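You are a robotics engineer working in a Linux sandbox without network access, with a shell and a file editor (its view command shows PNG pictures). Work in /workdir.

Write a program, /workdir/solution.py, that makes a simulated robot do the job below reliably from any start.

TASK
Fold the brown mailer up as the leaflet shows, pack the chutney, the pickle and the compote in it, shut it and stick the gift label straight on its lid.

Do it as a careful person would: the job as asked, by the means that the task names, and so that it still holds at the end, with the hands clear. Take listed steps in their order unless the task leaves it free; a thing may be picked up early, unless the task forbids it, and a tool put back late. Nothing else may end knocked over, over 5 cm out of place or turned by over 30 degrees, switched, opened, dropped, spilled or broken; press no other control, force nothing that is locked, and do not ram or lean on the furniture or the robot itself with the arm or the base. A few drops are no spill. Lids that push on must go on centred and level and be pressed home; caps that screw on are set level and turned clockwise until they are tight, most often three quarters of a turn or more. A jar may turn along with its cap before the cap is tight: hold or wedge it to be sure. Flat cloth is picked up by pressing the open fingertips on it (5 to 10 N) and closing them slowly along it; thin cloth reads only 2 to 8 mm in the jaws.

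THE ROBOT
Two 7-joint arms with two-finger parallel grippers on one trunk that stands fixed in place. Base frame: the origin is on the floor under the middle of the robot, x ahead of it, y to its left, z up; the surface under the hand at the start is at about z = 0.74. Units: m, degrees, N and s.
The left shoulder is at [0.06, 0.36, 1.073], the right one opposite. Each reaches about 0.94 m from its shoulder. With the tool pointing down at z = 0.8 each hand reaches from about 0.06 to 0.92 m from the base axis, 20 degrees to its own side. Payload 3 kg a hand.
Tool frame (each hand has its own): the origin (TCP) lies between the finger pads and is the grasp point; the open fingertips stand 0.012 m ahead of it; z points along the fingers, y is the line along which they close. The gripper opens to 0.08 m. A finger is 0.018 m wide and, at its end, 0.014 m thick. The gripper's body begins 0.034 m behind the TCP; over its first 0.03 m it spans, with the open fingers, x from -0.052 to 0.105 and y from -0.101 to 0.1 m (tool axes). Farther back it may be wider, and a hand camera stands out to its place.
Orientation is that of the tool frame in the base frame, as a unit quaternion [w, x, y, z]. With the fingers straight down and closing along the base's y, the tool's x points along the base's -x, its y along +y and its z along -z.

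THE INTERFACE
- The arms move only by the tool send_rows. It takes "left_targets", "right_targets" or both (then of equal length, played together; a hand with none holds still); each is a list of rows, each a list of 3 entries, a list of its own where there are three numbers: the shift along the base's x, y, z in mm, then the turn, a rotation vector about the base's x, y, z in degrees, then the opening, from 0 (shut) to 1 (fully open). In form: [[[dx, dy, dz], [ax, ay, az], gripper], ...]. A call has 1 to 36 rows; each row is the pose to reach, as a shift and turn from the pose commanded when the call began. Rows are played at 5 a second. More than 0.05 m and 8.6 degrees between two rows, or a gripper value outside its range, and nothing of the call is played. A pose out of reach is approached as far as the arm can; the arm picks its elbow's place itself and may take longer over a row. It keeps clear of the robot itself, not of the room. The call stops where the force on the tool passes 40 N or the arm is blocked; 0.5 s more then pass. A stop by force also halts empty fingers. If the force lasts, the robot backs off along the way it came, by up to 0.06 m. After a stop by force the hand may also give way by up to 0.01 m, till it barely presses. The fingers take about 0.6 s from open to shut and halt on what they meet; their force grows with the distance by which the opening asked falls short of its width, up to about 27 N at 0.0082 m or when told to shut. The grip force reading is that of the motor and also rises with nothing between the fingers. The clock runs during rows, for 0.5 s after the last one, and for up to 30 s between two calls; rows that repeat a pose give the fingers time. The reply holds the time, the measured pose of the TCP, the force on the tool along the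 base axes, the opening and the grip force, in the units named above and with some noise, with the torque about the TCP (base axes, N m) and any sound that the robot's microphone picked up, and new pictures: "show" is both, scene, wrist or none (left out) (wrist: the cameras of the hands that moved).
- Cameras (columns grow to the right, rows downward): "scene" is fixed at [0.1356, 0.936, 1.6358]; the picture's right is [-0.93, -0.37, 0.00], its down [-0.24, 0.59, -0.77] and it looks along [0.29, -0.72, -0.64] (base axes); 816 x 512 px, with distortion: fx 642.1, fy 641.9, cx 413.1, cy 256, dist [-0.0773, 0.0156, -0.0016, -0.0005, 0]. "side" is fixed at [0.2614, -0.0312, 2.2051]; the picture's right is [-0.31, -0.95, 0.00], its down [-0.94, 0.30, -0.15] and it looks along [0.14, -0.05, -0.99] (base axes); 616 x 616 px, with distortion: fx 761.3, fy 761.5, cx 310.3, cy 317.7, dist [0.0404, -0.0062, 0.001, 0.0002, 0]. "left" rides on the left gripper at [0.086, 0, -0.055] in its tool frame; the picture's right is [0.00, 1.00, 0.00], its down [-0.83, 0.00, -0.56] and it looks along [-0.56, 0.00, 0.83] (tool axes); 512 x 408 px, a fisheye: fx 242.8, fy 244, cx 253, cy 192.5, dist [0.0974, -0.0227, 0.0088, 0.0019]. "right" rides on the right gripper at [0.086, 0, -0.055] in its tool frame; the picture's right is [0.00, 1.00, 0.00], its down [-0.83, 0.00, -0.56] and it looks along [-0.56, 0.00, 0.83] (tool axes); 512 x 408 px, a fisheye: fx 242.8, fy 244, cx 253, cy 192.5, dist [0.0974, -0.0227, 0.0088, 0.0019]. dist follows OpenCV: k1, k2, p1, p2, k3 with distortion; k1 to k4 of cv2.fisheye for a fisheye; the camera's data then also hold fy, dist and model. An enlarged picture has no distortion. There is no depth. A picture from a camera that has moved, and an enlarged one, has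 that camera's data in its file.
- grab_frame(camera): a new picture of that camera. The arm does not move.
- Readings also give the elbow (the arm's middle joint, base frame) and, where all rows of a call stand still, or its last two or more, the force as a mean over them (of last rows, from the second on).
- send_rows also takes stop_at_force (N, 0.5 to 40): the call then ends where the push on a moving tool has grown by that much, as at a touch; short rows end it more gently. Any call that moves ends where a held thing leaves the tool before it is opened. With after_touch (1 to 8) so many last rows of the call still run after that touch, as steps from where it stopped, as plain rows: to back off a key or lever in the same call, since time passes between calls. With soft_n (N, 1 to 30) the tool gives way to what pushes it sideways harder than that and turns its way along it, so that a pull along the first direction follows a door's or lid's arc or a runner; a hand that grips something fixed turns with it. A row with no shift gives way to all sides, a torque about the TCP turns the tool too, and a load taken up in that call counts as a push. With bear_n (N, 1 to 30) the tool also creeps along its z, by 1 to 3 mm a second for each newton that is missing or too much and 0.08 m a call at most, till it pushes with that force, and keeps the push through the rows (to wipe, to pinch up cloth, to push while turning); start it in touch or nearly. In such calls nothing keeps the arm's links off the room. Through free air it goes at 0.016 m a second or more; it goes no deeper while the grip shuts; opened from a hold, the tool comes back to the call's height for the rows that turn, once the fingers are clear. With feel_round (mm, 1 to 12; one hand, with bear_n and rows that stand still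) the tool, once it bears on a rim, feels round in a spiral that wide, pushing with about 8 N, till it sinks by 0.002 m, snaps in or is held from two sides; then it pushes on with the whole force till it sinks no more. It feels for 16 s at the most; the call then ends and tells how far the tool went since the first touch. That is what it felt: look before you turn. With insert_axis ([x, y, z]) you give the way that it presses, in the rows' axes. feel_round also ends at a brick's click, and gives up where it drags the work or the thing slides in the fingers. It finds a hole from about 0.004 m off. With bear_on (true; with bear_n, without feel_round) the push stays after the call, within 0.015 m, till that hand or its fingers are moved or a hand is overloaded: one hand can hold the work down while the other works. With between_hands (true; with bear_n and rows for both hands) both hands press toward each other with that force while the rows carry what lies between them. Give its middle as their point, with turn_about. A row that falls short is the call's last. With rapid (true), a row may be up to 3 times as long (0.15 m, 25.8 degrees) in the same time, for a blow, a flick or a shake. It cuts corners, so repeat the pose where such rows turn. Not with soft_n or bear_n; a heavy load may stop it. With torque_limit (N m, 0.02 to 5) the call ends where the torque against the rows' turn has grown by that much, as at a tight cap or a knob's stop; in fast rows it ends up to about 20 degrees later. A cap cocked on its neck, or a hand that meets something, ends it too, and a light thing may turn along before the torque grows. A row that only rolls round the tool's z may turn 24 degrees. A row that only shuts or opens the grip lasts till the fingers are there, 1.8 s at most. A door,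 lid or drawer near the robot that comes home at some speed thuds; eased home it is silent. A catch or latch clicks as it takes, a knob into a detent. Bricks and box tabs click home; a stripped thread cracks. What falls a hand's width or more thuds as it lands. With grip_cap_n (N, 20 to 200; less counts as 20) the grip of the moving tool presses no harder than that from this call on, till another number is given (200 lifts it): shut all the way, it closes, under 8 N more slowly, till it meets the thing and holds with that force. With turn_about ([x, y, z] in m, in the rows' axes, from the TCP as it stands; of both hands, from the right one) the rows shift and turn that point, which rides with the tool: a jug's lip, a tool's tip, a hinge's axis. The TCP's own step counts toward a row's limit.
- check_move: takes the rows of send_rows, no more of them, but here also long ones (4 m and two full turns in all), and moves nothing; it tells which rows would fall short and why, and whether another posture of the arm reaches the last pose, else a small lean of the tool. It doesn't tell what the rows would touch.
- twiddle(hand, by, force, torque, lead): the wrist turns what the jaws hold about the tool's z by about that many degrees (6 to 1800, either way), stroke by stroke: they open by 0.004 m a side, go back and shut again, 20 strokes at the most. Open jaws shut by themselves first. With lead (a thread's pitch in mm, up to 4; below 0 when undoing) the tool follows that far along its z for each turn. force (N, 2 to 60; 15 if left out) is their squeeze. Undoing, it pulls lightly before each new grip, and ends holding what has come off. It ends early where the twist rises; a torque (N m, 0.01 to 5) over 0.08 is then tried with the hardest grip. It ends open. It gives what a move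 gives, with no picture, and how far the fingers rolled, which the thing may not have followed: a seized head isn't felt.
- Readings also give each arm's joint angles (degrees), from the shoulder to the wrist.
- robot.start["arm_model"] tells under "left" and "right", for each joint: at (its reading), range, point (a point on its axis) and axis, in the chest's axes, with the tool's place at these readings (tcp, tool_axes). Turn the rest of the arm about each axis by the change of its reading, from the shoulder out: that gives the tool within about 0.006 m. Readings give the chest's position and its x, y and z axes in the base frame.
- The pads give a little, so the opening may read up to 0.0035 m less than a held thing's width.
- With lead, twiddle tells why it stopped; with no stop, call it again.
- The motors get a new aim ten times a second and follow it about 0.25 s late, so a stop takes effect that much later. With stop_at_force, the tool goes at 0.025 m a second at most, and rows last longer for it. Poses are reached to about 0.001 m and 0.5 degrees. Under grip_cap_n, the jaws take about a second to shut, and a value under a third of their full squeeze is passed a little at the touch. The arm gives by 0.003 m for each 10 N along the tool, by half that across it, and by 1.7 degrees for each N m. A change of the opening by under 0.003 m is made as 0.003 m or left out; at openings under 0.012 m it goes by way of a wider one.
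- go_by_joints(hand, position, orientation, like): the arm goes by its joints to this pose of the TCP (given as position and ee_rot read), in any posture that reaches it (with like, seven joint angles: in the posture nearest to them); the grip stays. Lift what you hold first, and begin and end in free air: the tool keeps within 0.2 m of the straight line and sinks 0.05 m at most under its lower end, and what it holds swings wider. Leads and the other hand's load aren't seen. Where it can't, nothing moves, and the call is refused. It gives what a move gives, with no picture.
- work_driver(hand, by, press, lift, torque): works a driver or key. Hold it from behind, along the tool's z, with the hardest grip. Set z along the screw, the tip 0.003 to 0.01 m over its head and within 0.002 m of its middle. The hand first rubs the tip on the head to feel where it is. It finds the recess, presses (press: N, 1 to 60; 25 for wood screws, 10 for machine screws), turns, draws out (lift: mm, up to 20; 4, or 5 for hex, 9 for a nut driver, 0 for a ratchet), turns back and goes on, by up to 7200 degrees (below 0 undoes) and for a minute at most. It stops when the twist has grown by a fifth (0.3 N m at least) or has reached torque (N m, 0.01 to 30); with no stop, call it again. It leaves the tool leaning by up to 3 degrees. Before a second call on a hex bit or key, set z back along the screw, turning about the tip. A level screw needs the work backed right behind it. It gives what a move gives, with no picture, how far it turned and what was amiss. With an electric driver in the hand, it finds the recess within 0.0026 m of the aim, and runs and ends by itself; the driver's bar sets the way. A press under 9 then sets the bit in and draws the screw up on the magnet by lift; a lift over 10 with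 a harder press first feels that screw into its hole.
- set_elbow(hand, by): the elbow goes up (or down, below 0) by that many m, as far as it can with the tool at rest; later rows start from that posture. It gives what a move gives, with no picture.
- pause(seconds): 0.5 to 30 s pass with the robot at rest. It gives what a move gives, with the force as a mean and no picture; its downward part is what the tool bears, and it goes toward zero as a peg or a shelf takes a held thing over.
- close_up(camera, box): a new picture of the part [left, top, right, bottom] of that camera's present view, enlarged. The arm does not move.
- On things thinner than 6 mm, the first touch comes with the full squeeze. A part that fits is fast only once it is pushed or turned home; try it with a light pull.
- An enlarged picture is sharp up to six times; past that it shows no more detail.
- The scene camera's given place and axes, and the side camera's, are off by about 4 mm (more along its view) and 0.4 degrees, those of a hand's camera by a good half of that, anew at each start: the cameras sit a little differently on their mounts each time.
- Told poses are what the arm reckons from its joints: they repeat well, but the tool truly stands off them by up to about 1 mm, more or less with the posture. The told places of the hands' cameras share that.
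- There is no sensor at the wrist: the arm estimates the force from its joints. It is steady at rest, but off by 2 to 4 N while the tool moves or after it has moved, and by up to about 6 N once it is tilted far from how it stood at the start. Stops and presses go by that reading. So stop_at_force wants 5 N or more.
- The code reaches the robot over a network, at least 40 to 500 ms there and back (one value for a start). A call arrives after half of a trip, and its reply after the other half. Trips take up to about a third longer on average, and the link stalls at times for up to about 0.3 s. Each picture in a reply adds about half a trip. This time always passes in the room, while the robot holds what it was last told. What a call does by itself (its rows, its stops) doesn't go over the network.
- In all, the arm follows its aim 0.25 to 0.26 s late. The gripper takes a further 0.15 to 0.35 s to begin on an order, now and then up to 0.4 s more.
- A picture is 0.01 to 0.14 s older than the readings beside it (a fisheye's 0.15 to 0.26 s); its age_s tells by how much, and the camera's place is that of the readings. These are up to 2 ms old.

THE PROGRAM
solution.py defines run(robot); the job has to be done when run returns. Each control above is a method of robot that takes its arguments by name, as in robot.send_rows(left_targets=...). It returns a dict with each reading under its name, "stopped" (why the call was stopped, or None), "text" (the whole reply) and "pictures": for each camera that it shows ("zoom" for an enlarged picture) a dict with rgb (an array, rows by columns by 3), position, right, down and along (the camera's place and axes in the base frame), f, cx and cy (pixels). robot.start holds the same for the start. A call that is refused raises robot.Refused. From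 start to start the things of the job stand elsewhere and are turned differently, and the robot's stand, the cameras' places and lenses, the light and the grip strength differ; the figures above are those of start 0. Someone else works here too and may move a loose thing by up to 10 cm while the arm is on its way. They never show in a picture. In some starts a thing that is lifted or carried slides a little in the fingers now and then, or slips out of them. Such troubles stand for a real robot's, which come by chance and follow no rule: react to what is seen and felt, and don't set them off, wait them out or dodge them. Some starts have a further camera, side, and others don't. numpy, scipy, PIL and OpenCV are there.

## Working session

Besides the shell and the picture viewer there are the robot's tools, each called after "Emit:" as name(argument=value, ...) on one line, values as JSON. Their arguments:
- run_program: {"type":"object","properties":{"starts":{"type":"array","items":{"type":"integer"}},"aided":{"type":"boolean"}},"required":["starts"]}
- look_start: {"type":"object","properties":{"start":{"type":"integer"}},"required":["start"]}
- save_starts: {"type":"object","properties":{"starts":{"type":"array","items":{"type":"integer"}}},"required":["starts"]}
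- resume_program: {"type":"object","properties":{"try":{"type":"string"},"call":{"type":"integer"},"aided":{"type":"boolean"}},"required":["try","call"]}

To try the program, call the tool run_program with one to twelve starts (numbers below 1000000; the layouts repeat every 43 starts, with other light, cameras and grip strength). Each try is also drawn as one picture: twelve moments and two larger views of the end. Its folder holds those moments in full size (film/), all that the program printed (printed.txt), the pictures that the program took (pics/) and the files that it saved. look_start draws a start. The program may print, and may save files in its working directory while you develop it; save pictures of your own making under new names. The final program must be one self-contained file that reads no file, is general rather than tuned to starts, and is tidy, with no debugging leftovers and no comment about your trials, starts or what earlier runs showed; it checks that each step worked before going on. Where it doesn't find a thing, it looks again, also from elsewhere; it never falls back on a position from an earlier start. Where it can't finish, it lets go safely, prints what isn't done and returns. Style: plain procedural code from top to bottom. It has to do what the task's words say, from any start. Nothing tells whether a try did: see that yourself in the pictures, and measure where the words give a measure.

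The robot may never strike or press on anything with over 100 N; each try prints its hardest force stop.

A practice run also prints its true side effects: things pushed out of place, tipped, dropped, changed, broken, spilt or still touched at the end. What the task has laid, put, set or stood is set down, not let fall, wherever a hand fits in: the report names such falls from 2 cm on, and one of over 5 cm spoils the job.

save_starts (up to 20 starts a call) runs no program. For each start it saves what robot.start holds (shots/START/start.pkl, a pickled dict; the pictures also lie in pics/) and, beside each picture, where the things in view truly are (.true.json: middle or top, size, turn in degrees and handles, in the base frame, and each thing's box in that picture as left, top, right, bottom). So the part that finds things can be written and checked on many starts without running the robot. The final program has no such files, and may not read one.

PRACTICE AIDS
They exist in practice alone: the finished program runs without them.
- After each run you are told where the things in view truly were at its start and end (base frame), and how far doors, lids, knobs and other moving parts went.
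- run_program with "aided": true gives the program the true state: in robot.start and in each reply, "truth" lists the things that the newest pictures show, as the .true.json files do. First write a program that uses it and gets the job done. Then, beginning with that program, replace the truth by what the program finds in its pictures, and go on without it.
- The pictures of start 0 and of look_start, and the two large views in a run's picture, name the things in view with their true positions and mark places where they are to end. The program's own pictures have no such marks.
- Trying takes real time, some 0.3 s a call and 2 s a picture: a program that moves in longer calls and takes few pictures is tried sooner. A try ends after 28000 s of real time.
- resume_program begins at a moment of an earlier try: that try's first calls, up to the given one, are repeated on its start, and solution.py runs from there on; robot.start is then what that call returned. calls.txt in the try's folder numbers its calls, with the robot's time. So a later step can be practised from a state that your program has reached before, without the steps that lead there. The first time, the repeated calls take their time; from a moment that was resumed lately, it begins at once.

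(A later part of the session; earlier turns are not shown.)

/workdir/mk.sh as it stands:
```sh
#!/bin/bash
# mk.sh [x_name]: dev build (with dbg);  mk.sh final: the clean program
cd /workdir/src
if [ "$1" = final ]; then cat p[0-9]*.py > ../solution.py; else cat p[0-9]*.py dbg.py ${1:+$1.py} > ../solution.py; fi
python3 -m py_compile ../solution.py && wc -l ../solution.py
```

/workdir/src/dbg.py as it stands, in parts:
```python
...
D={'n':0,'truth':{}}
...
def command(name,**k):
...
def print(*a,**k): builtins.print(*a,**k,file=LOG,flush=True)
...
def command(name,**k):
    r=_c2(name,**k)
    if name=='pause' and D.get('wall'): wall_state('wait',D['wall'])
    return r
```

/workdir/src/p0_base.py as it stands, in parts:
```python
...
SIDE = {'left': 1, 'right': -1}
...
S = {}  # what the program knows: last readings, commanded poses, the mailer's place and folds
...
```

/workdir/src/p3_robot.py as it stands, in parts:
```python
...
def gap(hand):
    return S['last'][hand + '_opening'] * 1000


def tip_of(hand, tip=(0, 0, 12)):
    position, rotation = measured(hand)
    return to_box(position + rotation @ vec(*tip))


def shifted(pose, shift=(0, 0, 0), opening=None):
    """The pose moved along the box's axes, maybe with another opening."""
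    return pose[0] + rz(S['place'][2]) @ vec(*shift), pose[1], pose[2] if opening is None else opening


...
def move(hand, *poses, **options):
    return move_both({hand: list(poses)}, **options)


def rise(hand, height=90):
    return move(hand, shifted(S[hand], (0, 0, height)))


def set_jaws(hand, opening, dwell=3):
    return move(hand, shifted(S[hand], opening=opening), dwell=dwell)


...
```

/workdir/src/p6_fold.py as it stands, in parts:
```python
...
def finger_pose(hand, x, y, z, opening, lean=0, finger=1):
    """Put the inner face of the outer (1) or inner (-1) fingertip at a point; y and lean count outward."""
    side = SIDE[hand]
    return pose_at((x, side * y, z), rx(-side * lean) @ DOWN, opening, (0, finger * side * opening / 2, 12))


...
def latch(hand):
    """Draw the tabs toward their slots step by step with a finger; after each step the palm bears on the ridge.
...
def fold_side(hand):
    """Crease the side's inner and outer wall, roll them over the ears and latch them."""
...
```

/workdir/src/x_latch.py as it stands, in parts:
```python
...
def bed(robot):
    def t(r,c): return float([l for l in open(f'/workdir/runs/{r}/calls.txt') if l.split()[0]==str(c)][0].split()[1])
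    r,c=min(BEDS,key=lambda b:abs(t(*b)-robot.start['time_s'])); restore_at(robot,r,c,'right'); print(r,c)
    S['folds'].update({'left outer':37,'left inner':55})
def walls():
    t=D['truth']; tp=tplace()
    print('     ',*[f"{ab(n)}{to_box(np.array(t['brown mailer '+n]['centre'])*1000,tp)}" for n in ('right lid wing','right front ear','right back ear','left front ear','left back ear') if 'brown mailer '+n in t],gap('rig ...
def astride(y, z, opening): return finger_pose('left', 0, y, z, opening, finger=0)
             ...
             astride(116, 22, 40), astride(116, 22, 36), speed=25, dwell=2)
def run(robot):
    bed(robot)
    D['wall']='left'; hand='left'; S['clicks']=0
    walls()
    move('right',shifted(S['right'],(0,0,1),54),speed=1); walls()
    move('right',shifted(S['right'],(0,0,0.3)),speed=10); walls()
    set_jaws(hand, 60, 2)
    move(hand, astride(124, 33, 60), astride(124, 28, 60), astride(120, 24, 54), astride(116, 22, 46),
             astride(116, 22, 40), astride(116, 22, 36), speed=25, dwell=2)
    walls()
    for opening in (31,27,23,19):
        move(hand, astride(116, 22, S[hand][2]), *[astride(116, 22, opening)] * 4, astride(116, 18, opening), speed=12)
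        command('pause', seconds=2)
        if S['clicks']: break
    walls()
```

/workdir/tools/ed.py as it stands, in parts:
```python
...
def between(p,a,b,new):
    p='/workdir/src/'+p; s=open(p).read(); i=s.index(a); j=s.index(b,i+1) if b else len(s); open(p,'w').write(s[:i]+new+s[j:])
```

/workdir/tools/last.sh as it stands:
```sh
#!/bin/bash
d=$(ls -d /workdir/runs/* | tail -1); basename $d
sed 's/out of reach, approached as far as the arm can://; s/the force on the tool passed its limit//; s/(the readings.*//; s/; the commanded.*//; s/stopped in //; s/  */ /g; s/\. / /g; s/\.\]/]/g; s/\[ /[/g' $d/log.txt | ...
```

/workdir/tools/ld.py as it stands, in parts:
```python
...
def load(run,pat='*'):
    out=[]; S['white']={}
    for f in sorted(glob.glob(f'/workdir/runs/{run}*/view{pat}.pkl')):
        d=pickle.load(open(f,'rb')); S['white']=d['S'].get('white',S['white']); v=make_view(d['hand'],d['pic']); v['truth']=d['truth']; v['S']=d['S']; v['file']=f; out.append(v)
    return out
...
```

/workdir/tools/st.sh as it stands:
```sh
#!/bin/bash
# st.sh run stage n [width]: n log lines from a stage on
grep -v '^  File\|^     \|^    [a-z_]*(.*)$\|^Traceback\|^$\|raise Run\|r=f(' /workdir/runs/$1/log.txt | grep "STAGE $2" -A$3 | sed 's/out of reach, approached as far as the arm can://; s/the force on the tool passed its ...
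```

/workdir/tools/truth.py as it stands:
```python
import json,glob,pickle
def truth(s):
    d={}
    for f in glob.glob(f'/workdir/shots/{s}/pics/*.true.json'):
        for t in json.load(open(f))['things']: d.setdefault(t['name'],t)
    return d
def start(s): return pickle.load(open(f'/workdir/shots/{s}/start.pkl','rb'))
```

Emit:
resume_program(try="098_start17", call=250, aided=true)

```text
start 17: the program ran to its end; ended at 410 s after 13 calls; force stops 0; side effects: jam box right front ear is still touched; jam box right back ear is still touched; jam box left inner is still touched; jam box left roll is still touched; picture: runs/104_start17/film.png
truly, at the start (base frame, m): brown mailer middle [0.394, 0.037, 0.741], turned -83.0 degrees; chutney middle [0.452, 0.383, 0.762], turned -177.0 degrees; brown mailer inside top [0.398, 0.037, 0.743], turned -83.0 degrees; pickle middle [0.338, 0.344, 0.762], turned 4.0 degrees; compote middle [0.619, 0.35, 0.762], turned 72.0 degrees; gift label middle [0.649, -0.197, 0.815], turned -56.0 degrees; brown mailer back wall middle [0.494, 0.05, 0.741], turned to -0.0 degrees (shut 90.0, open 0.0); brown mailer right back ear middle [0.51, -0.085, 0.741], turned to 0.0 degrees (shut 90.0, open 0.0); brown mailer right outer wall middle [0.412, -0.105, 0.741], turned to 0.0 degrees (shut 90.0, open 0.0); brown mailer lid middle [0.593, 0.062, 0.741], turned to -0.0 degrees (shut 90.0, open 0.0); brown mailer right lid wing middle [0.609, -0.06, 0.741], turned to 0.0 degrees (shut 90.0, open 0.0); brown mailer right wall top middle [0.417, -0.143, 0.741], turned to 0.0 degrees (shut 90.0, open 0.0); brown mailer right inner wall middle [0.421, -0.18, 0.741], turned to 0.0 degrees (shut 90.0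, open 0.0); brown mailer left back ear middle [0.476, 0.183, 0.741], turned to 0.0 degrees (shut 90.0, open 0.0); brown mailer front wall middle [0.294, 0.024, 0.741], turned to 0.0 degrees (shut 90.0, open 0.0); brown mailer right front ear middle [0.312, -0.11, 0.741], turned to -0.0 degrees (shut 90.0, open 0.0)
truly, at the end (base frame, m): brown mailer middle [0.456, 0.132, 0.741], turned -88.0 degrees; chutney middle [0.534, 0.52, 0.762], turned -177.0 degrees; brown mailer inside top [0.46, 0.132, 0.743], turned -88.0 degrees; pickle middle [0.625, 0.55, 0.762], turned 19.0 degrees; compote middle [0.609, 0.46, 0.762], turned 72.0 degrees; gift label middle [0.649, -0.197, 0.815], turned -56.0 degrees; brown mailer left outer wall middle [0.453, 0.24, 0.776], turned to 90.3 degrees (shut 90.0, open 0.0); brown mailer left inner wall middle [0.453, 0.232, 0.779], turned to 107.4 degrees (shut 90.0, open 0.0); brown mailer left wall top middle [0.453, 0.237, 0.812], turned to 69.0 degrees (shut 90.0, open 0.0); brown mailer left back ear middle [0.489, 0.238, 0.774], turned to 90.4 degrees (shut 90.0, open 0.0); brown mailer left front ear middle [0.415, 0.236, 0.776], turned to 90.1 degrees (shut 90.0, open 0.0); brown mailer right back ear middle [0.496, 0.025, 0.774], turned to 83.2 degrees (shut 90.0, open 0.0); brown mailer right front ear middle [0.421, 0.023, 0.776], turned to 84.7 degrees (shut 90.0, open 0.0); brown mailer right outer wall middle [0.46, -0.011, 0.742], turned to 0.1 degrees (shut 90.0, open 0.0); brown mailer right lid wing middle [0.526, 0.011, 0.877], turned to -3.8 degrees (shut 90.0, open 0.0); brown mailer right wall top middle [0.462, -0.049, 0.742], turned to 0.4 degrees (shut 90.0, open 0.0)
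truly, parts that move: brown mailer back wall turns from 90 (shut) to 0 (open) degrees: -0 at the start, -0 to -0 on the way, -0 at the end; brown mailer right back ear turns from 90 (shut) to 0 (open) degrees: 0 at the start, 0 to 92.3 on the way, 83.2 at the end; brown mailer right outer wall turns from 90 (shut) to 0 (open) degrees: 0 at the start, 0 to 0.3 on the way, 0.1 at the end; brown mailer lid turns from 90 (shut) to 0 (open) degrees: -0 at the start, -0 to -0 on the way, -0 at the end; brown mailer right lid wing turns from 90 (shut) to 0 (open) degrees: 0 at the start, -5.1 to 0 on the way, -3.8 at the end; brown mailer right wall top turns from 90 (shut) to 0 (open) degrees: 0 at the start, 0 to 0.4 on the way, 0.4 at the end; brown mailer right inner wall turns from 90 (shut) to 0 (open) degrees: 0 at the start, 0 to 0 on the way, 0 at the end; brown mailer left back ear turns from 90 (shut) to 0 (open) degrees: 0 at the start, 0 to 92.4 on the way, 90.4 at the end
```

```bash
cd /workdir; tools/last.sh 330 | head -60
```

```text
104_start17
098_start17 250
 rlw[66.7 -123.3 137 ] rfe[-35.7 -104 34 ] rbe[35.4 -103.3 34 ] lfe[-36 104.1 34 ] lbe[36.1 103.8 34 ] 47.4 [-1.5 -3 18.5]
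 252 A y81.4 z34.0 g28.2/28 F2,4 tab[73.6 16.3] o90.4 r10.8 box-0.4,0.0 dy0.1 e90,90 H14
 rlw[65.7 -123.3 137 ] rfe[-37.7 -103.9 36 ] rbe[36.4 -103.3 34 ] lfe[-37.9 105.2 36 ] lbe[36.1 104.8 34 ] 53.0 [-4.7 -3.4 14.2]
 253 A y81.4 z34.0 g28.2/28 F2,4 tab[73.6 16.3] o90.4 r10.8 box-0.4,0.0 dy0.1 e90,90 H14
 rlw[65.7 -123.3 137 ] rfe[-37.7 -103.9 36 ] rbe[36.4 -103.3 34 ] lfe[-37.9 105.2 36 ] lbe[36.1 104.8 34 ] 53.0 [-4.7 -3.6 14.2]
 254 A y64.7 z34.6 g60.5/60 F-3,-0 tab[61.1 28.8] o87.8 r6.1 box-0.4,0.0 dy0.6 e90,90 H14
 255 A y92.2 z27.6 g36.0/36 F2,20 tab[90.4 3.9] o90.3 r74.5 box5.6,0.1 dy0.0 e90,90 H13
 rlw[67.1 -123.4 137 ] rfe[-38.4 -106.8 36 ] rbe[36.6 -108.4 34 ] lfe[-37.2 105.3 36 ] lbe[35.9 104.8 34 ] 53.900000000000006 [0.7 -0.2 13.1]
 256 A y93.4 z27.6 g31.9/31 F-0,30 tab[91.2 3.9] o90.3 r73.6 box5.6,0.1 dy0.8 e90,90 H13
 257 wait A y93.5 z27.6 g31.9/31 F-0,30 tab[91.2 3.9] o90.3 r73.6 box5.6,0.1 dy0.7 e90,90 H13
 258 A y94.5 z27.5 g28.2/27 F-2,29 tab[92.6 3.8] o90.4 r72.1 box5.6,0.1 dy1.5 e90,90 H13
 259 wait A y94.5 z27.5 g28.2/27 F-2,30 tab[92.8 3.8] o90.4 r72.1 box5.6,0.1 dy1.5 e90,90 H13
 260 A y95.6 z27.7 g24.8/23 F-4,30 tab[94.5 3.8] o90.4 r70.7 box5.6,-0.0 dy2.0 e90,90 H13
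 261 wait A y95.8 z27.7 g24.8/23 F-4,30 tab[94.6 3.8] o90.3 r70.6 box5.6,-0.2 dy1.9 e90,90 H13
 262 A y97.7 z28.0 g20.1/19 F-4,30 tab[97.4 3.7] o90.4 r69.0 box5.6,-0.2 dy2.3 e90,90 H13
 263 wait A y97.8 z28.0 g20.1/19 F-4,30 tab[97.8 3.7] o90.3 r69.0 box5.6,-0.2 dy2.2 e90,90 H13
 rlw[66.5 -123 137 ] rfe[-38.1 -108 36 ] rbe[37 -108.2 34 ] lfe[-38 105 36] lbe[36 104.9 34 ] 53.900000000000006 [0.7 -1.1 12.9]
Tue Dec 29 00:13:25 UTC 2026
```

```bash
cd /workdir; python3 - <<'EOF'
p='/workdir/src/x_latch.py'; s=open(p).read()
s=s[:s.index('def run(robot)')]+'''def run(robot):
    bed(robot)
    D['wall']='left'; hand='left'; S['clicks']=0
    set_jaws(hand, 50, 2)
    move(hand, astride(116, 34, 68), speed=15, dwell=2)
    move(hand, astride(116, 18, 68), speed=15)
    command('pause', seconds=3)
    print('ease')
    move('right',shifted(S['right'],(0,0,0.5),53),speed=0.5); walls()
    command('pause', seconds=5)
    for opening in (38,33,28,23,18):
        move(hand, astride(116, 25, S[hand][2]), *[astride(116, 25, opening)] * 4, speed=12)
        move(hand, astride(116, 18, opening), speed=12)
        command('pause', seconds=2)
        if S['clicks']: break
    walls()
'''
open(p,'w').write(s)
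EOF
./mk.sh x_latch
```

```text
1713 ../solution.py
```

Emit:
resume_program(try="098_start17", call=250, aided=true)

```text
start 17: the program ran to its end; ended at 432 s after 23 calls; force stops 1, the hardest at 42 N; side effects: jam box right front ear is still touched; jam box right back ear is still touched; jam box left inner is still touched; jam box left roll is still touched; picture: runs/105_start17/film.png
truly, at the start (base frame, m): brown mailer middle [0.394, 0.037, 0.741], turned -83.0 degrees; chutney middle [0.452, 0.383, 0.762], turned -177.0 degrees; brown mailer inside top [0.398, 0.037, 0.743], turned -83.0 degrees; pickle middle [0.338, 0.344, 0.762], turned 4.0 degrees; compote middle [0.619, 0.35, 0.762], turned 72.0 degrees; gift label middle [0.649, -0.197, 0.815], turned -56.0 degrees; brown mailer back wall middle [0.494, 0.05, 0.741], turned to -0.0 degrees (shut 90.0, open 0.0); brown mailer right back ear middle [0.51, -0.085, 0.741], turned to 0.0 degrees (shut 90.0, open 0.0); brown mailer right outer wall middle [0.412, -0.105, 0.741], turned to 0.0 degrees (shut 90.0, open 0.0); brown mailer lid middle [0.593, 0.062, 0.741], turned to -0.0 degrees (shut 90.0, open 0.0); brown mailer right lid wing middle [0.609, -0.06, 0.741], turned to 0.0 degrees (shut 90.0, open 0.0); brown mailer right wall top middle [0.417, -0.143, 0.741], turned to 0.0 degrees (shut 90.0, open 0.0); brown mailer right inner wall middle [0.421, -0.18, 0.741], turned to 0.0 degrees (shut 90.0, open 0.0); brown mailer left back ear middle [0.476, 0.183, 0.741], turned to 0.0 degrees (shut 90.0, open 0.0); brown mailer front wall middle [0.294, 0.024, 0.741], turned to 0.0 degrees (shut 90.0, open 0.0); brown mailer right front ear middle [0.312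, -0.11, 0.741], turned to -0.0 degrees (shut 90.0, open 0.0)
truly, at the end (base frame, m): brown mailer middle [0.456, 0.129, 0.741], turned -88.0 degrees; chutney middle [0.534, 0.52, 0.762], turned -177.0 degrees; brown mailer inside top [0.46, 0.129, 0.743], turned -88.0 degrees; pickle middle [0.625, 0.55, 0.762], turned 19.0 degrees; compote middle [0.609, 0.46, 0.762], turned 72.0 degrees; gift label middle [0.649, -0.197, 0.815], turned -56.0 degrees; brown mailer left outer wall middle [0.453, 0.238, 0.776], turned to 89.7 degrees (shut 90.0, open 0.0); brown mailer left inner wall middle [0.453, 0.231, 0.777], turned to 98.4 degrees (shut 90.0, open 0.0); brown mailer left wall top middle [0.453, 0.234, 0.811], turned to 81.9 degrees (shut 90.0, open 0.0); brown mailer left back ear middle [0.489, 0.235, 0.775], turned to 89.6 degrees (shut 90.0, open 0.0); brown mailer left front ear middle [0.414, 0.233, 0.777], turned to 89.6 degrees (shut 90.0, open 0.0); brown mailer right back ear middle [0.495, 0.025, 0.775], turned to 88.8 degrees (shut 90.0, open 0.0); brown mailer right front ear middle [0.42, 0.022, 0.777], turned to 88.2 degrees (shut 90.0, open 0.0); brown mailer right outer wall middle [0.46, -0.014, 0.742], turned to 0.2 degrees (shut 90.0, open 0.0); brown mailer right lid wing middle [0.528, 0.008, 0.877], turned to -5.2 degrees (shut 90.0, open 0.0); brown mailer right wall top middle [0.461, -0.051, 0.742], turned to 0.4 degrees (shut 90.0, open 0.0)
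truly, parts that move: brown mailer back wall turns from 90 (shut) to 0 (open) degrees: -0 at the start, -0 to -0 on the way, -0 at the end; brown mailer right back ear turns from 90 (shut) to 0 (open) degrees: 0 at the start, 0 to 92.3 on the way, 88.8 at the end; brown mailer right outer wall turns from 90 (shut) to 0 (open) degrees: 0 at the start, 0 to 0.3 on the way, 0.2 at the end; brown mailer lid turns from 90 (shut) to 0 (open) degrees: -0 at the start, -0 to -0 on the way, -0 at the end; brown mailer right lid wing turns from 90 (shut) to 0 (open) degrees: 0 at the start, -5.2 to 0 on the way, -5.2 at the end; brown mailer right wall top turns from 90 (shut) to 0 (open) degrees: 0 at the start, 0 to 0.4 on the way, 0.4 at the end; brown mailer right inner wall turns from 90 (shut) to 0 (open) degrees: 0 at the start, 0 to 0 on the way, 0 at the end; brown mailer left back ear turns from 90 (shut) to 0 (open) degrees: 0 at the start, 0 to 92.4 on the way, 89.6 at the end
```

```bash
cd /workdir; tools/last.sh 330 | head -60
```

```text
105_start17
098_start17 250
 252 A y69.8 z34.8 g50.5/50 F-3,-0 tab[63.1 24 ] o90.1 r7.5 box-0.4,0.0 dy0.5 e91,91 H18
 253 A y80.3 z31.9 g68.8/68 F-5,0 tab[73.3 16.5] o90.4 r9.7 box0.6,0.0 dy0.6 e90,90 H17
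 STOP 254 row 6 (left hand): at 42 N 
 255 A y78.4 z31.5 g68.5/68 F0,1 tab[72.2 17.3] o90.3 r8.7 box2.4,-0.2 dy0.1 e90,90 H22
 256 wait A y78.3 z31.5 g68.5/68 F0,1 tab[72.1 17.4] o90.3 r8.6 box2.4,-0.2 dy0.2 e90,90 H21
ease
 257 A y77.8 z31.5 g68.5/68 F-1,1 tab[71.9 17.5] o90.3 r8.4 box2.6,-0.2 dy0.4 e90,90 H21
 rlw[70.5 -123.1 137 ] rfe[-38 -106 37] rbe[37 -105.2 35 ] lfe[-39 104.1 37 ] lbe[37 104.9 35 ] 53.0 [0.4 -3.5 21.4]
 258 wait A y77.8 z31.5 g68.5/68 F-1,1 tab[71.9 17.5] o90.3 r8.4 box2.6,-0.2 dy0.4 e90,90 H21
 259 A y90.4 z30.2 g39.1/38 F-10,14 tab[86.2 9.2] o90.4 r33.5 box2.6,-0.2 dy3.5 e90,90 H22
 260 A y90.4 z30.1 g38.7/38 F-8,32 tab[86.2 9.1] o90.4 r34.7 box2.6,-0.2 dy3.7 e90,90 H22
 261 wait A y90.4 z30.0 g38.7/38 F-8,32 tab[86.4 9 ] o90.3 r36.1 box2.6,-0.2 dy3.7 e90,90 H22
 262 A y92.7 z29.8 g33.5/33 F-9,12 tab[89.7 7.8] o90.4 r39.9 box2.6,-0.2 dy4.0 e90,90 H23
 263 A y92.9 z30.1 g33.2/33 F-9,31 tab[89.7 7.6] o90.3 r42.0 box2.6,-0.2 dy4.0 e90,90 H22
 264 wait A y92.8 z29.7 g33.2/33 F-9,30 tab[89.7 7.1] o90.0 r48.0 box2.6,-0.2 dy4.1 e90,90 H22
 265 A y95.6 z29.6 g28.5/28 F-10,12 tab[93.9 6.2] o90.3 r49.0 box2.6,-0.2 dy3.6 e90,90 H22
 266 A y95.1 z28.4 g28.2/28 F-9,25 tab[93.3 4.8] o89.6 r64.4 box2.6,-0.2 dy4.3 e90,90 H22
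 267 wait A y95.1 z27.7 g28.2/28 F-9,24 tab[93.2 3.8] o89.4 r73.6 box2.6,-0.2 dy4.3 e90,90 H22
 268 A y99.3 z28.1 g22.9/23 F-7,8 tab[99.7 3.7] o89.8 r69.4 box2.6,-0.2 dy2.6 e90,90 H23
 269 A y99.3 z27.9 g22.6/23 F-6,26 tab[99.8 3.6] o89.8 r69.6 box2.6,-0.2 dy2.8 e90,90 H22
 270 wait A y99.3 z27.9 g22.6/23 F-6,27 tab[99.7 3.6] o89.8 r69.6 box2.6,-0.2 dy2.8 e90,90 H22
 271 A y100.5 z28.0 g19.2/18 F-9,7 tab[102.1 3.6] o90.0 r69.1 box2.9,-0.2 dy3.0 e90,90 H22
 SOUND 272 heard: click, click
 272 A y100.6 z26.6 g18.3/18 F-9,21 tab[102.1 2.2] o89.7 r81.9 box2.9,-0.2 dy3.4 e90,90 H22
 273 wait A y100.7 z26.6 g18.3/18 F-9,21 tab[102.1 2.2] o89.7 r81.9 box2.9,-0.2 dy3.3 e90,90 H22
 rlw[68.5 -123.3 137 ] rfe[-39 -106.3 37 ] rbe[36 -105.4 35 ] lfe[-39 104.8 37 ] lbe[36 104.7 35 ] 53.0 [1.6 -1.2 21.7]
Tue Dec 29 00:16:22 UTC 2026
```

```bash
cd /workdir; cat > /tmp/e.py <<'EOF'
exec(open('/workdir/tools/ed.py').read())
between('p6_fold.py','def latch(hand):','def fold_side(hand):','''def latch(hand):
    """Crease the ridge with the palm; then draw the tabs toward their slots step by step, bearing down after each.

    The palm moves inward as it presses, since the ridge's edge does so too.
    """
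    def astride(y, z, opening):
        return finger_pose(hand, 0, y, z, opening, finger=0)

    def clicks_home(opening):
        move(hand, astride(116, 25, S[hand][2]), *[astride(116, 25, opening)] * 4, astride(116, 18, opening),
             speed=12, dwell=12)
        return S['clicks'] > 1

    S['clicks'] = 0
    for _ in range(3):
        move(hand, astride(99, 34, 22), astride(100, 34, 18), astride(101, 34, 14), speed=15, dwell=3)
        felt = SIDE[hand] * tip_of(hand)[1] + gap(hand) / 2
        S['place'][1] += SIDE[hand] * (felt - 109.2)  # the outer finger lies on the outer wall
        move(hand, astride(101, 35, 44), dwell=2)
        move(hand, astride(123, 34, 70), astride(123, 29, 70), astride(119, 24, 70), astride(116, 18, 70), speed=15)
        command('pause', seconds=5)
        latched = any(map(clicks_home, (34, 29, 24, 19, 14)))
        if latched:
            move(hand, astride(115, 18, gap(hand) + 12), astride(114, 16, gap(hand) + 12), speed=4, dwell=12)
        move(hand, astride(SIDE[hand] * tip_of(hand)[1], 34, 44), dwell=2)
        if latched:
            rise(hand, 80)
            return
    raise RuntimeError(f'the {hand} wall does not latch')


''')
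EOF
python3 /tmp/e.py; cat tools/ed.py; python3 - <<'EOF'
p='/workdir/src/x_latch.py'; s=open(p).read()
s=s[:s.index('def run(robot)')]+'''def run(robot):
    bed(robot)
    D['wall']='left'
    move('right',shifted(S['right'],(0,0,0.5),53),speed=0.5); walls()
    latch('left')
    walls()
'''
open(p,'w').write(s)
EOF
./mk.sh x_latch; grep -n "def fold_side" -B4 src/p6_fold.py
```

```text
def sub(p,*pairs):
    p='/workdir/src/'+p; s=open(p).read()
    for a,b in pairs:
        assert s.count(a)==1,(p,a,s.count(a)); s=s.replace(a,b)
    open(p,'w').write(s)
def between(p,a,b,new):
    p='/workdir/src/'+p; s=open(p).read(); i=s.index(a); j=s.index(b,i+1) if b else len(s); open(p,'w').write(s[:i]+new+s[j:])
1702 ../solution.py
238-            return
239-    raise RuntimeError(f'the {hand} wall does not latch')
240-
241-
242:def fold_side(hand):
```

Emit:
resume_program(try="098_start17", call=250, aided=true)

```text
start 17: the program ran to its end; ended at 425 s after 13 calls; force stops 0; side effects: jam box right front ear is still touched; jam box right back ear is still touched; picture: runs/106_start17/film.png
truly, at the start (base frame, m): brown mailer middle [0.394, 0.037, 0.741], turned -83.0 degrees; chutney middle [0.452, 0.383, 0.762], turned -177.0 degrees; brown mailer inside top [0.398, 0.037, 0.743], turned -83.0 degrees; pickle middle [0.338, 0.344, 0.762], turned 4.0 degrees; compote middle [0.619, 0.35, 0.762], turned 72.0 degrees; gift label middle [0.649, -0.197, 0.815], turned -56.0 degrees; brown mailer back wall middle [0.494, 0.05, 0.741], turned to -0.0 degrees (shut 90.0, open 0.0); brown mailer right back ear middle [0.51, -0.085, 0.741], turned to 0.0 degrees (shut 90.0, open 0.0); brown mailer right outer wall middle [0.412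, -0.105, 0.741], turned to 0.0 degrees (shut 90.0, open 0.0); brown mailer lid middle [0.593, 0.062, 0.741], turned to -0.0 degrees (shut 90.0, open 0.0); brown mailer right lid wing middle [0.609, -0.06, 0.741], turned to 0.0 degrees (shut 90.0, open 0.0); brown mailer right wall top middle [0.417, -0.143, 0.741], turned to 0.0 degrees (shut 90.0, open 0.0); brown mailer right inner wall middle [0.421, -0.18, 0.741], turned to 0.0 degrees (shut 90.0, open 0.0); brown mailer left back ear middle [0.476, 0.183, 0.741], turned to 0.0 degrees (shut 90.0, open 0.0); brown mailer front wall middle [0.294, 0.024, 0.741], turned to 0.0 degrees (shut 90.0, open 0.0); brown mailer right front ear middle [0.312, -0.11, 0.741], turned to -0.0 degrees (shut 90.0, open 0.0)
truly, at the end (base frame, m): brown mailer middle [0.456, 0.129, 0.741], turned -88.0 degrees; chutney middle [0.534, 0.52, 0.762], turned -177.0 degrees; brown mailer inside top [0.46, 0.129, 0.743], turned -88.0 degrees; pickle middle [0.625, 0.55, 0.762], turned 19.0 degrees; compote middle [0.609, 0.46, 0.762], turned 72.0 degrees; gift label middle [0.649, -0.197, 0.815], turned -56.0 degrees; brown mailer right back ear middle [0.495, 0.025, 0.774], turned to 89.2 degrees (shut 90.0, open 0.0); brown mailer left wall top middle [0.453, 0.234, 0.811], turned to 88.7 degrees (shut 90.0, open 0.0); brown mailer right front ear middle [0.422, 0.022, 0.775], turned to 88.1 degrees (shut 90.0, open 0.0); brown mailer left lid wing middle [0.518, 0.254, 0.877], turned to -1.3 degrees (shut 90.0, open 0.0); brown mailer right outer wall middle [0.46, -0.014, 0.742], turned to 0.2 degrees (shut 90.0, open 0.0); brown mailer left inner wall middle [0.453, 0.23, 0.777], turned to 90.7 degrees (shut 90.0, open 0.0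); brown mailer left outer wall middle [0.452, 0.238, 0.776], turned to 89.6 degrees (shut 90.0, open 0.0); brown mailer right lid wing middle [0.527, 0.008, 0.877], turned to -4.0 degrees (shut 90.0, open 0.0); brown mailer left front ear middle [0.416, 0.233, 0.775], turned to 89.6 degrees (shut 90.0, open 0.0); brown mailer left back ear middle [0.489, 0.235, 0.774], turned to 89.6 degrees (shut 90.0, open 0.0)
truly, parts that move: brown mailer back wall turns from 90 (shut) to 0 (open) degrees: -0 at the start, -0 to -0 on the way, -0 at the end; brown mailer right back ear turns from 90 (shut) to 0 (open) degrees: 0 at the start, 0 to 92.3 on the way, 89.2 at the end; brown mailer right outer wall turns from 90 (shut) to 0 (open) degrees: 0 at the start, 0 to 0.3 on the way, 0.2 at the end; brown mailer lid turns from 90 (shut) to 0 (open) degrees: -0 at the start, -0 to -0 on the way, -0 at the end; brown mailer right lid wing turns from 90 (shut) to 0 (open) degrees: 0 at the start, -5.1 to 0 on the way, -4 at the end; brown mailer right wall top turns from 90 (shut) to 0 (open) degrees: 0 at the start, 0 to 0.4 on the way, 0.4 at the end; brown mailer right inner wall turns from 90 (shut) to 0 (open) degrees: 0 at the start, 0 to 0 on the way, 0 at the end; brown mailer left back ear turns from 90 (shut) to 0 (open) degrees: 0 at the start, 0 to 92.4 on the way, 89.6 at the end
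```

```bash
cd /workdir; tools/last.sh 330 | head -60; for s in 20 40; do tools/st.sh 098_start$s 3 40 200 | tail -22; done
```

```text
106_start17
098_start17 250
 252 A y81.5 z34.4 g28.2/28 F2,4 tab[73.5 16.3] o90.4 r10.7 box-0.4,0.0 dy-0.0 e90,90 H18
 rlw[65.7 -123.3 137 ] rfe[-36.7 -104.9 35 ] rbe[36.4 -103.3 34 ] lfe[-36.9 105.2 35 ] lbe[36.1 104.8 34 ] 51.5 [-5.7 -4.7 17.9]
 253 A y94.3 z33.8 g15.2/14 F2,4 tab[90.5 7.6] o90.4 r39.8 box-0.4,0.0 dy-0.6 e90,90 H18
 254 A y78.5 z32.9 g44.6/44 F-1,-0 tab[71 17.5] o88.9 r25.8 box-0.3,0.0 dy0.5 e90,90 H18
 255 A y82.8 z26.7 g70.1/70 F6,25 tab[85.2 3.9] o90.4 r82.6 box-0.3,0.0 dy-1.7 e90,90 H17
 256 wait A y82.5 z26.5 g70.1/70 F7,25 tab[84.4 3.9] o90.4 r84.1 box-0.3,0.0 dy-1.5 e90,90 H17
 257 A y95.5 z27.7 g34.7/34 F-1,30 tab[93.4 3.8] o89.4 r73.3 box0.9,-0.0 dy2.0 e90,90 H17
 258 A y97.3 z27.8 g29.8/29 F-5,28 tab[96.2 3.8] o89.6 r70.8 box1.2,-0.2 dy2.5 e90,90 H17
 259 A y99.1 z27.9 g24.5/24 F-5,28 tab[99.8 3.6] o89.9 r69.7 box1.7,-0.2 dy2.8 e90,90 H17
 SOUND 260 heard: click, click
 260 A y100.0 z25.8 g19.5/19 F-8,23 tab[102.2 1.5] o89.6 r88.0 box2.7,-0.0 dy3.5 e90,90 H17
 261 A y93.7 z25.7 g31.9/32 F-1,30 tab[102.1 1.3] o89.6 r89.7 box2.7,-0.0 dy1.6 e90,90 H16
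 262 A y88.0 z31.2 g44.0/44 F-0,-0 tab[101 1.4] o89.6 r88.7 box2.7,-0.0 dy-0.4 e90,90 H17
 263 A y88.2 z111.8 g44.0/44 F-1,-2 tab[101 1.4] o89.6 r88.7 box2.6,0.1 dy-0.6 e90,90 H17
[263 425s] latch left | [0.2 -2.6 -0.1] lo=37/90 lr=0/89 li=55/91 rfe=92/88 ri=25 rw=0/-4 | F [0 -1 -2] [-1 -2 17] sw [0, 51]
 rlw[67.3 -123.3 137 ] rfe[-37.1 -105.8 35 ] rbe[35.9 -105.2 34 ] lfe[-36.2 105.2 35 ] lbe[36.8 104.9 34 ] 52.1 [-0.8 -2.5 17.4]
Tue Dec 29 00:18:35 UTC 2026
== STAGE 3 stand_walls after call 187
[194 292s] observe ['left'] 365 1.00 | [-0.6 -0.2 -0.2] F=41 li=24 ri=23 | F [0 -1 -1] [-4 -5 27] sw [-8, 16]
[201 304s] raise_wall left back False | [0.7 -0.9 -0.8] B=0/17 F=41 li=24 ri=23 | F [2 -0 -1] [-2 -3 27] sw [20, 17]
 fit 370 0.8 [417.9 194 0.2]
 fit 370 0.8 [417.9 194 0.2]
[208 310s] observe ('left', 'right') back 373 0.81 | [-0.8 0.4 -0.4] B=17 F=41 li=23 ri=23 | F [1 -3 -2] [-2 -2 27] sw [-4, 17]
[215 324s] raise_wall left back False | [0.3 -0.1 -0.7] B=17/25 F=41 li=23 ri=23 | F [0 -2 2] [-2 -3 27] sw [25, 17]
[219 327s] observe ('left', 'right') back 362 0.91 | [-1.1 0.1 -0.3] B=24 F=40 li=23 ri=23 | F [0 -1 -1] [-2 -3 27] sw [-5, 17]
[223 338s] raise_wall left back True | [-0.1 -0.6 -0.7] B=24 F=40 li=23 ri=23 | F [10 -6 14] [-1 -1 26] sw [4, 17]
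[226 343s] observe ['right'] front 212 1.00 | [-1.4 0.2 -0.1] F=39 li=23 ri=23 | F [4 -3 14] [0 0 2] sw [4, 4]
 fit 37 0.18 [413.7 191.6 2.7]
 fit 92 0.37 [417.2 193.4 4.8]
 fit 141 0.73 [432.3 186.6 10.2]
[240 366s] observe ['left'] front back 230 0.97 | [-1.7 -0.1 -0.5] B=40 F=72 li=23/114 ri=23 | F [-2 -4 -0] [5 6 34] sw [-5, 46]
 ~~~~~~~~~~~~~~~^^
RuntimeError: the front and back walls do not stay up
[248 375s] end | [-5.2 0.9 -2.4] B=40 F=72/40 li=23/71 ri=23 | F [-1 -2 -2] [-0 0 1] sw [-13, 36]
== STAGE 3 stand_walls after call 184
[190 313s] observe ['left'] 370 1.00 | [0.6 -0.2 0.2] F=42 li=26 ri=25 | F [1 -1 -1] [-3 -5 24] sw [-12, 35]
[197 327s] raise_wall left back False | [2.3 -0.5 -0.5] B=0/18 F=42 li=26 ri=25 | F [-0 0 0] [-4 -4 24] sw [31, 35]
 fit 347 0.77 [444.1 41.1 2 ]
 fit 347 0.77 [444.1 41.1 2 ]
 fit 351 0.78 [444.1 41.1 2 ]
 fit 351 0.77 [444.1 41.2 2 ]
[208 336s] observe ('left', 'right') back 410 0.83 | [0.6 0.2 0.2] B=18 F=42 li=26 ri=25 | F [1 0 -0] [-4 -4 24] sw [-18, 35]
[215 351s] raise_wall left back False | [2.9 -0.5 -0.6] B=18/25 F=42 li=26 ri=25 | F [0 0 0] [-3 -4 23] sw [36, 35]
[219 355s] observe ('left', 'right') back 321 0.80 | [0.9 0.1 0.1] B=25 F=42 li=25 ri=25 | F [1 -1 0] [-3 -4 24] sw [-10, 35]
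[223 366s] raise_wall left back True | [1.1 -0.2 0.1] B=25 F=42 li=25 ri=25 | F [4 -1 3] [-2 -2 24] sw [9, 35]
[226 371s] observe ['right'] front 211 1.00 | [-0.6 0.3 0.4] F=41 li=25 ri=25 | F [2 -1 5] [1 -1 1] sw [9, 12]
 STOP 232 row 8 (right hand): at 40 N 
 mv 233 r[9.8 -93.4 78.6] g54.8 F[2 -5 8] lbe=85 li=25 rfe=86
 STOP 234 row 2 (right hand): at 46 N 
 mv 235 r[13 -94.1 79.5] g46.4 F[1 -4 6] lbe=85 li=25 rfe=84
 fit 141 0.67 [448.4 39.3 7.6]
[240 399s] observe ['left'] front back 186 0.97 | [-0.7 0.1 -0.1] B=68/70 F=61 li=25 ri=25 | F [1 -2 -2] [1 -4 8] sw [-11, 38]
 ~~~~~~~~~~~~~~~^^
RuntimeError: the front and back walls do not stay up
[248 409s] end | [-2.7 1.2 -0.4] B=68/43 F=61/41 li=25/73/72 ri=25 | F [-0 -1 -0] [0 -3 -1] sw [-23, 23]
```

```bash
cd /workdir; ls runs/098_start20/film runs/098_start20/pics | head -60 | tr '\n' ' '; sed -n '222,248p' runs/098_start20/calls.txt | tr '\n' ';'; echo; sed -n '222,248p' runs/098_start40/calls.txt | tr '\n' ';'; cat tools/ld.py
```

```text
runs/098_start20/film: 00_0s.png 01_25s.png 02_43s.png 03_66s.png 04_94s.png 05_111s.png 06_144s.png 07_172s.png 08_216s.png 09_274s.png 10_324s.png 11_376s.png  runs/098_start20/pics: 000_left.json 000_left.png 000_right.json 000_right.png 000_scene.json 000_scene.png 000_side.json 000_side.png 003_left.json 003_left.png 004_right.json 004_right.png 008_left.json 008_left.png 009_right.json 009_right.png 012_left.json 012_left.png 013_right.json 013_right.png 017_left.json 017_left.png 018_right.json 018_right.png 022_left.json 022_left.png 023_right.json 023_right.png 026_left.json 026_left.png 027_right.json 027_right.png 031_left.json 031_left.png 032_right.json 032_right.png 037_left.json 037_left.png 050_left.json 050_left.png 063_left.json 063_left.png 076_left.json 076_left.png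 077_right.json 222 334.1 s send_rows;223 337.9 s send_rows;224 341.7 s send_rows;225 342.8 s pause;226 342.9 s grab_frame;227 344.6 s send_rows;228 348.0 s go_by_joints;229 349.2 s send_rows;230 350.8 s send_rows;231 352.6 s send_rows;232 354.8 s send_rows;233 356.2 s send_rows;234 358.5 s send_rows;235 360.9 s send_rows;236 363.3 s send_rows;237 364.4 s pause;238 364.4 s grab_frame;239 365.8 s pause;240 365.9 s grab_frame;241 367.7 s send_rows;242 368.7 s send_rows;243 369.9 s send_rows;244 373.0 s send_rows;245 374.0 s send_rows;246 375.2 s send_rows;247 375.3 s grab_frame;248 375.5 s grab_frame;
222 362.1 s send_rows;223 366.0 s send_rows;224 370.0 s send_rows;225 371.2 s pause;226 371.4 s grab_frame;227 374.4 s send_rows;228 381.2 s go_by_joints;229 382.8 s send_rows;230 384.6 s send_rows;231 386.5 s send_rows;232 389.0 s send_rows;233 389.9 s send_rows;234 391.1 s send_rows;235 392.0 s send_rows;236 394.3 s send_rows;237 396.2 s send_rows;238 397.9 s send_rows;239 399.1 s pause;240 399.4 s grab_frame;241 401.2 s send_rows;242 402.5 s send_rows;243 403.9 s send_rows;244 406.7 s send_rows;245 407.8 s send_rows;246 409.1 s send_rows;247 409.3 s grab_frame;248 409.7 s grab_frame;import sys,time,glob,pickle; sys.path.insert(0,'/workdir/tools')
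from truth import truth,start
for f in sorted(glob.glob('/workdir/src/p[0-9]*.py')): exec(open(f).read())
OFFLINE=1; _mv=make_view; CW=choose_workplace
exec(open('/workdir/src/dbg.py').read()); make_view=_mv
def load(run,pat='*'):
    out=[]; S['white']={}
    for f in sorted(glob.glob(f'/workdir/runs/{run}*/view{pat}.pkl')):
        d=pickle.load(open(f,'rb')); S['white']=d['S'].get('white',S['white']); v=make_view(d['hand'],d['pic']); v['truth']=d['truth']; v['S']=d['S']; v['file']=f; out.append(v)
    return out
def restore(v):
    import copy; S.update(copy.deepcopy(v['S'])); D['truth']=v['truth']
def draw(v,scale=2,place=None,folds=None):
    im=cv2.resize((v['rgb']-4).clip(0,255).astype(np.uint8)[:,:,::-1],None,fx=scale,fy=scale,interpolation=cv2.INTER_CUBIC)
    place=S['place'] if place is None else place; folds=folds or S['folds']
    for u in model_mask(v,place,folds)[1][2]: cv2.circle(im,tuple(((u+.5)*scale-.5).round().astype(int).tolist()),0,(0,0,255),-1)
    for u in find_edges(v,place,folds,4)[3]: cv2.circle(im,tuple(((u+.5)*scale-.5).round().astype(int).tolist()),1,(0,255,0),-1)
    return im
```

```bash
cd /workdir; python3 - <<'EOF'
import cv2,glob,numpy as np,pickle
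ims=[]
for s in (20,40):
    row=[]
    for f in sorted(glob.glob(f'runs/098_start{s}/view2[23]*.pkl'))[-3:]:
        d=pickle.load(open(f,'rb'))
        if int(f[-8:-5])>=226: row.append(d['pic']['rgb'][:,:,::-1]); print(f)
    e=cv2.imread(f'runs/098_start{s}/end_scene.png')
    row=row[:2]+[cv2.resize(e,(650,408))]
    ims.append(np.hstack(row))
cv2.imwrite('view/a.png',np.vstack(ims))
EOF
```

```text
runs/098_start20/view226r.pkl
runs/098_start20/view238l.pkl
runs/098_start40/view226r.pklTraceback (most recent call last):
  File "<stdin>", line 11, in <module>
    return _nx.concatenate(arrs, 0, dtype=dtype, casting=casting)
           ~~~~~~~~~~~~~~~^^^^^^^^^^^^^^^^^^^^^^^^^^^^^^^^^^^^^^^
ValueError: all the input array dimensions except for the concatenation axis must match exactly, but along dimension 1, the array at index 0 has size 1674 and the array at index 1 has size 1162
```

View /workdir/view/a.png

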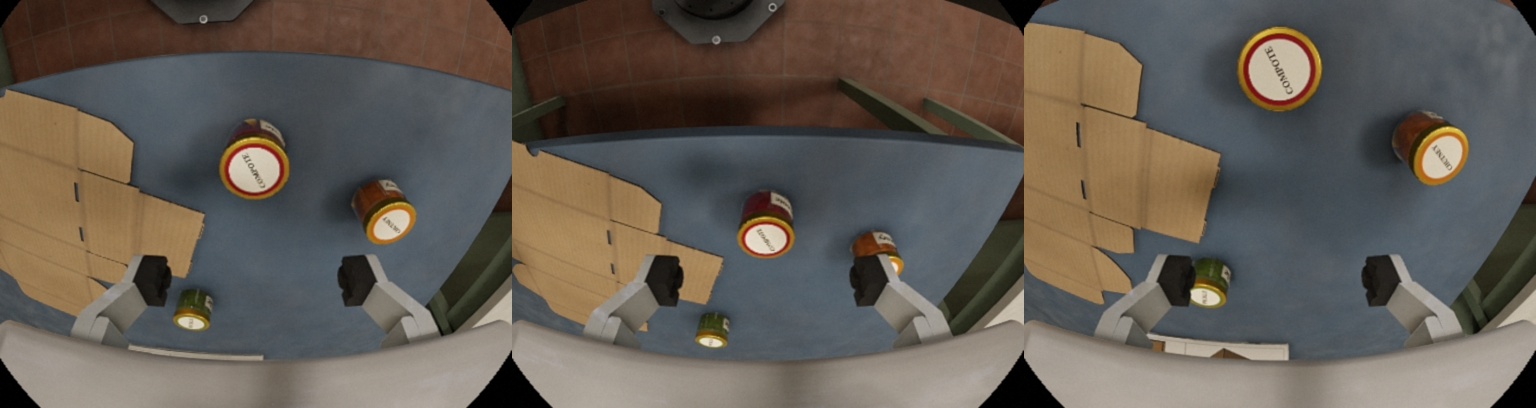

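```bash
cd /workdir; python3 - <<'EOF'
import cv2,glob,numpy as np,pickle
ims=[]
for s in (20,40):
    row=[]
    for f in sorted(glob.glob(f'runs/098_start{s}/view2[234]*.pkl')):
        d=pickle.load(open(f,'rb'))
        if int(f[-8:-5])>=226: row.append(d['pic']['rgb'][:,:,::-1]); print(f)
    e=cv2.imread(f'runs/098_start{s}/end_scene.png')
    row=row[:2]+[cv2.resize(e,(650,408))]
    ims.append(np.hstack(row))
cv2.imwrite('view/a.png',np.vstack(ims))
EOF
```

```text
runs/098_start20/view226r.pkl
runs/098_start20/view238l.pkl
runs/098_start20/view240l.pkl
runs/098_start40/view226r.pkl
runs/098_start40/view240l.pkl
```

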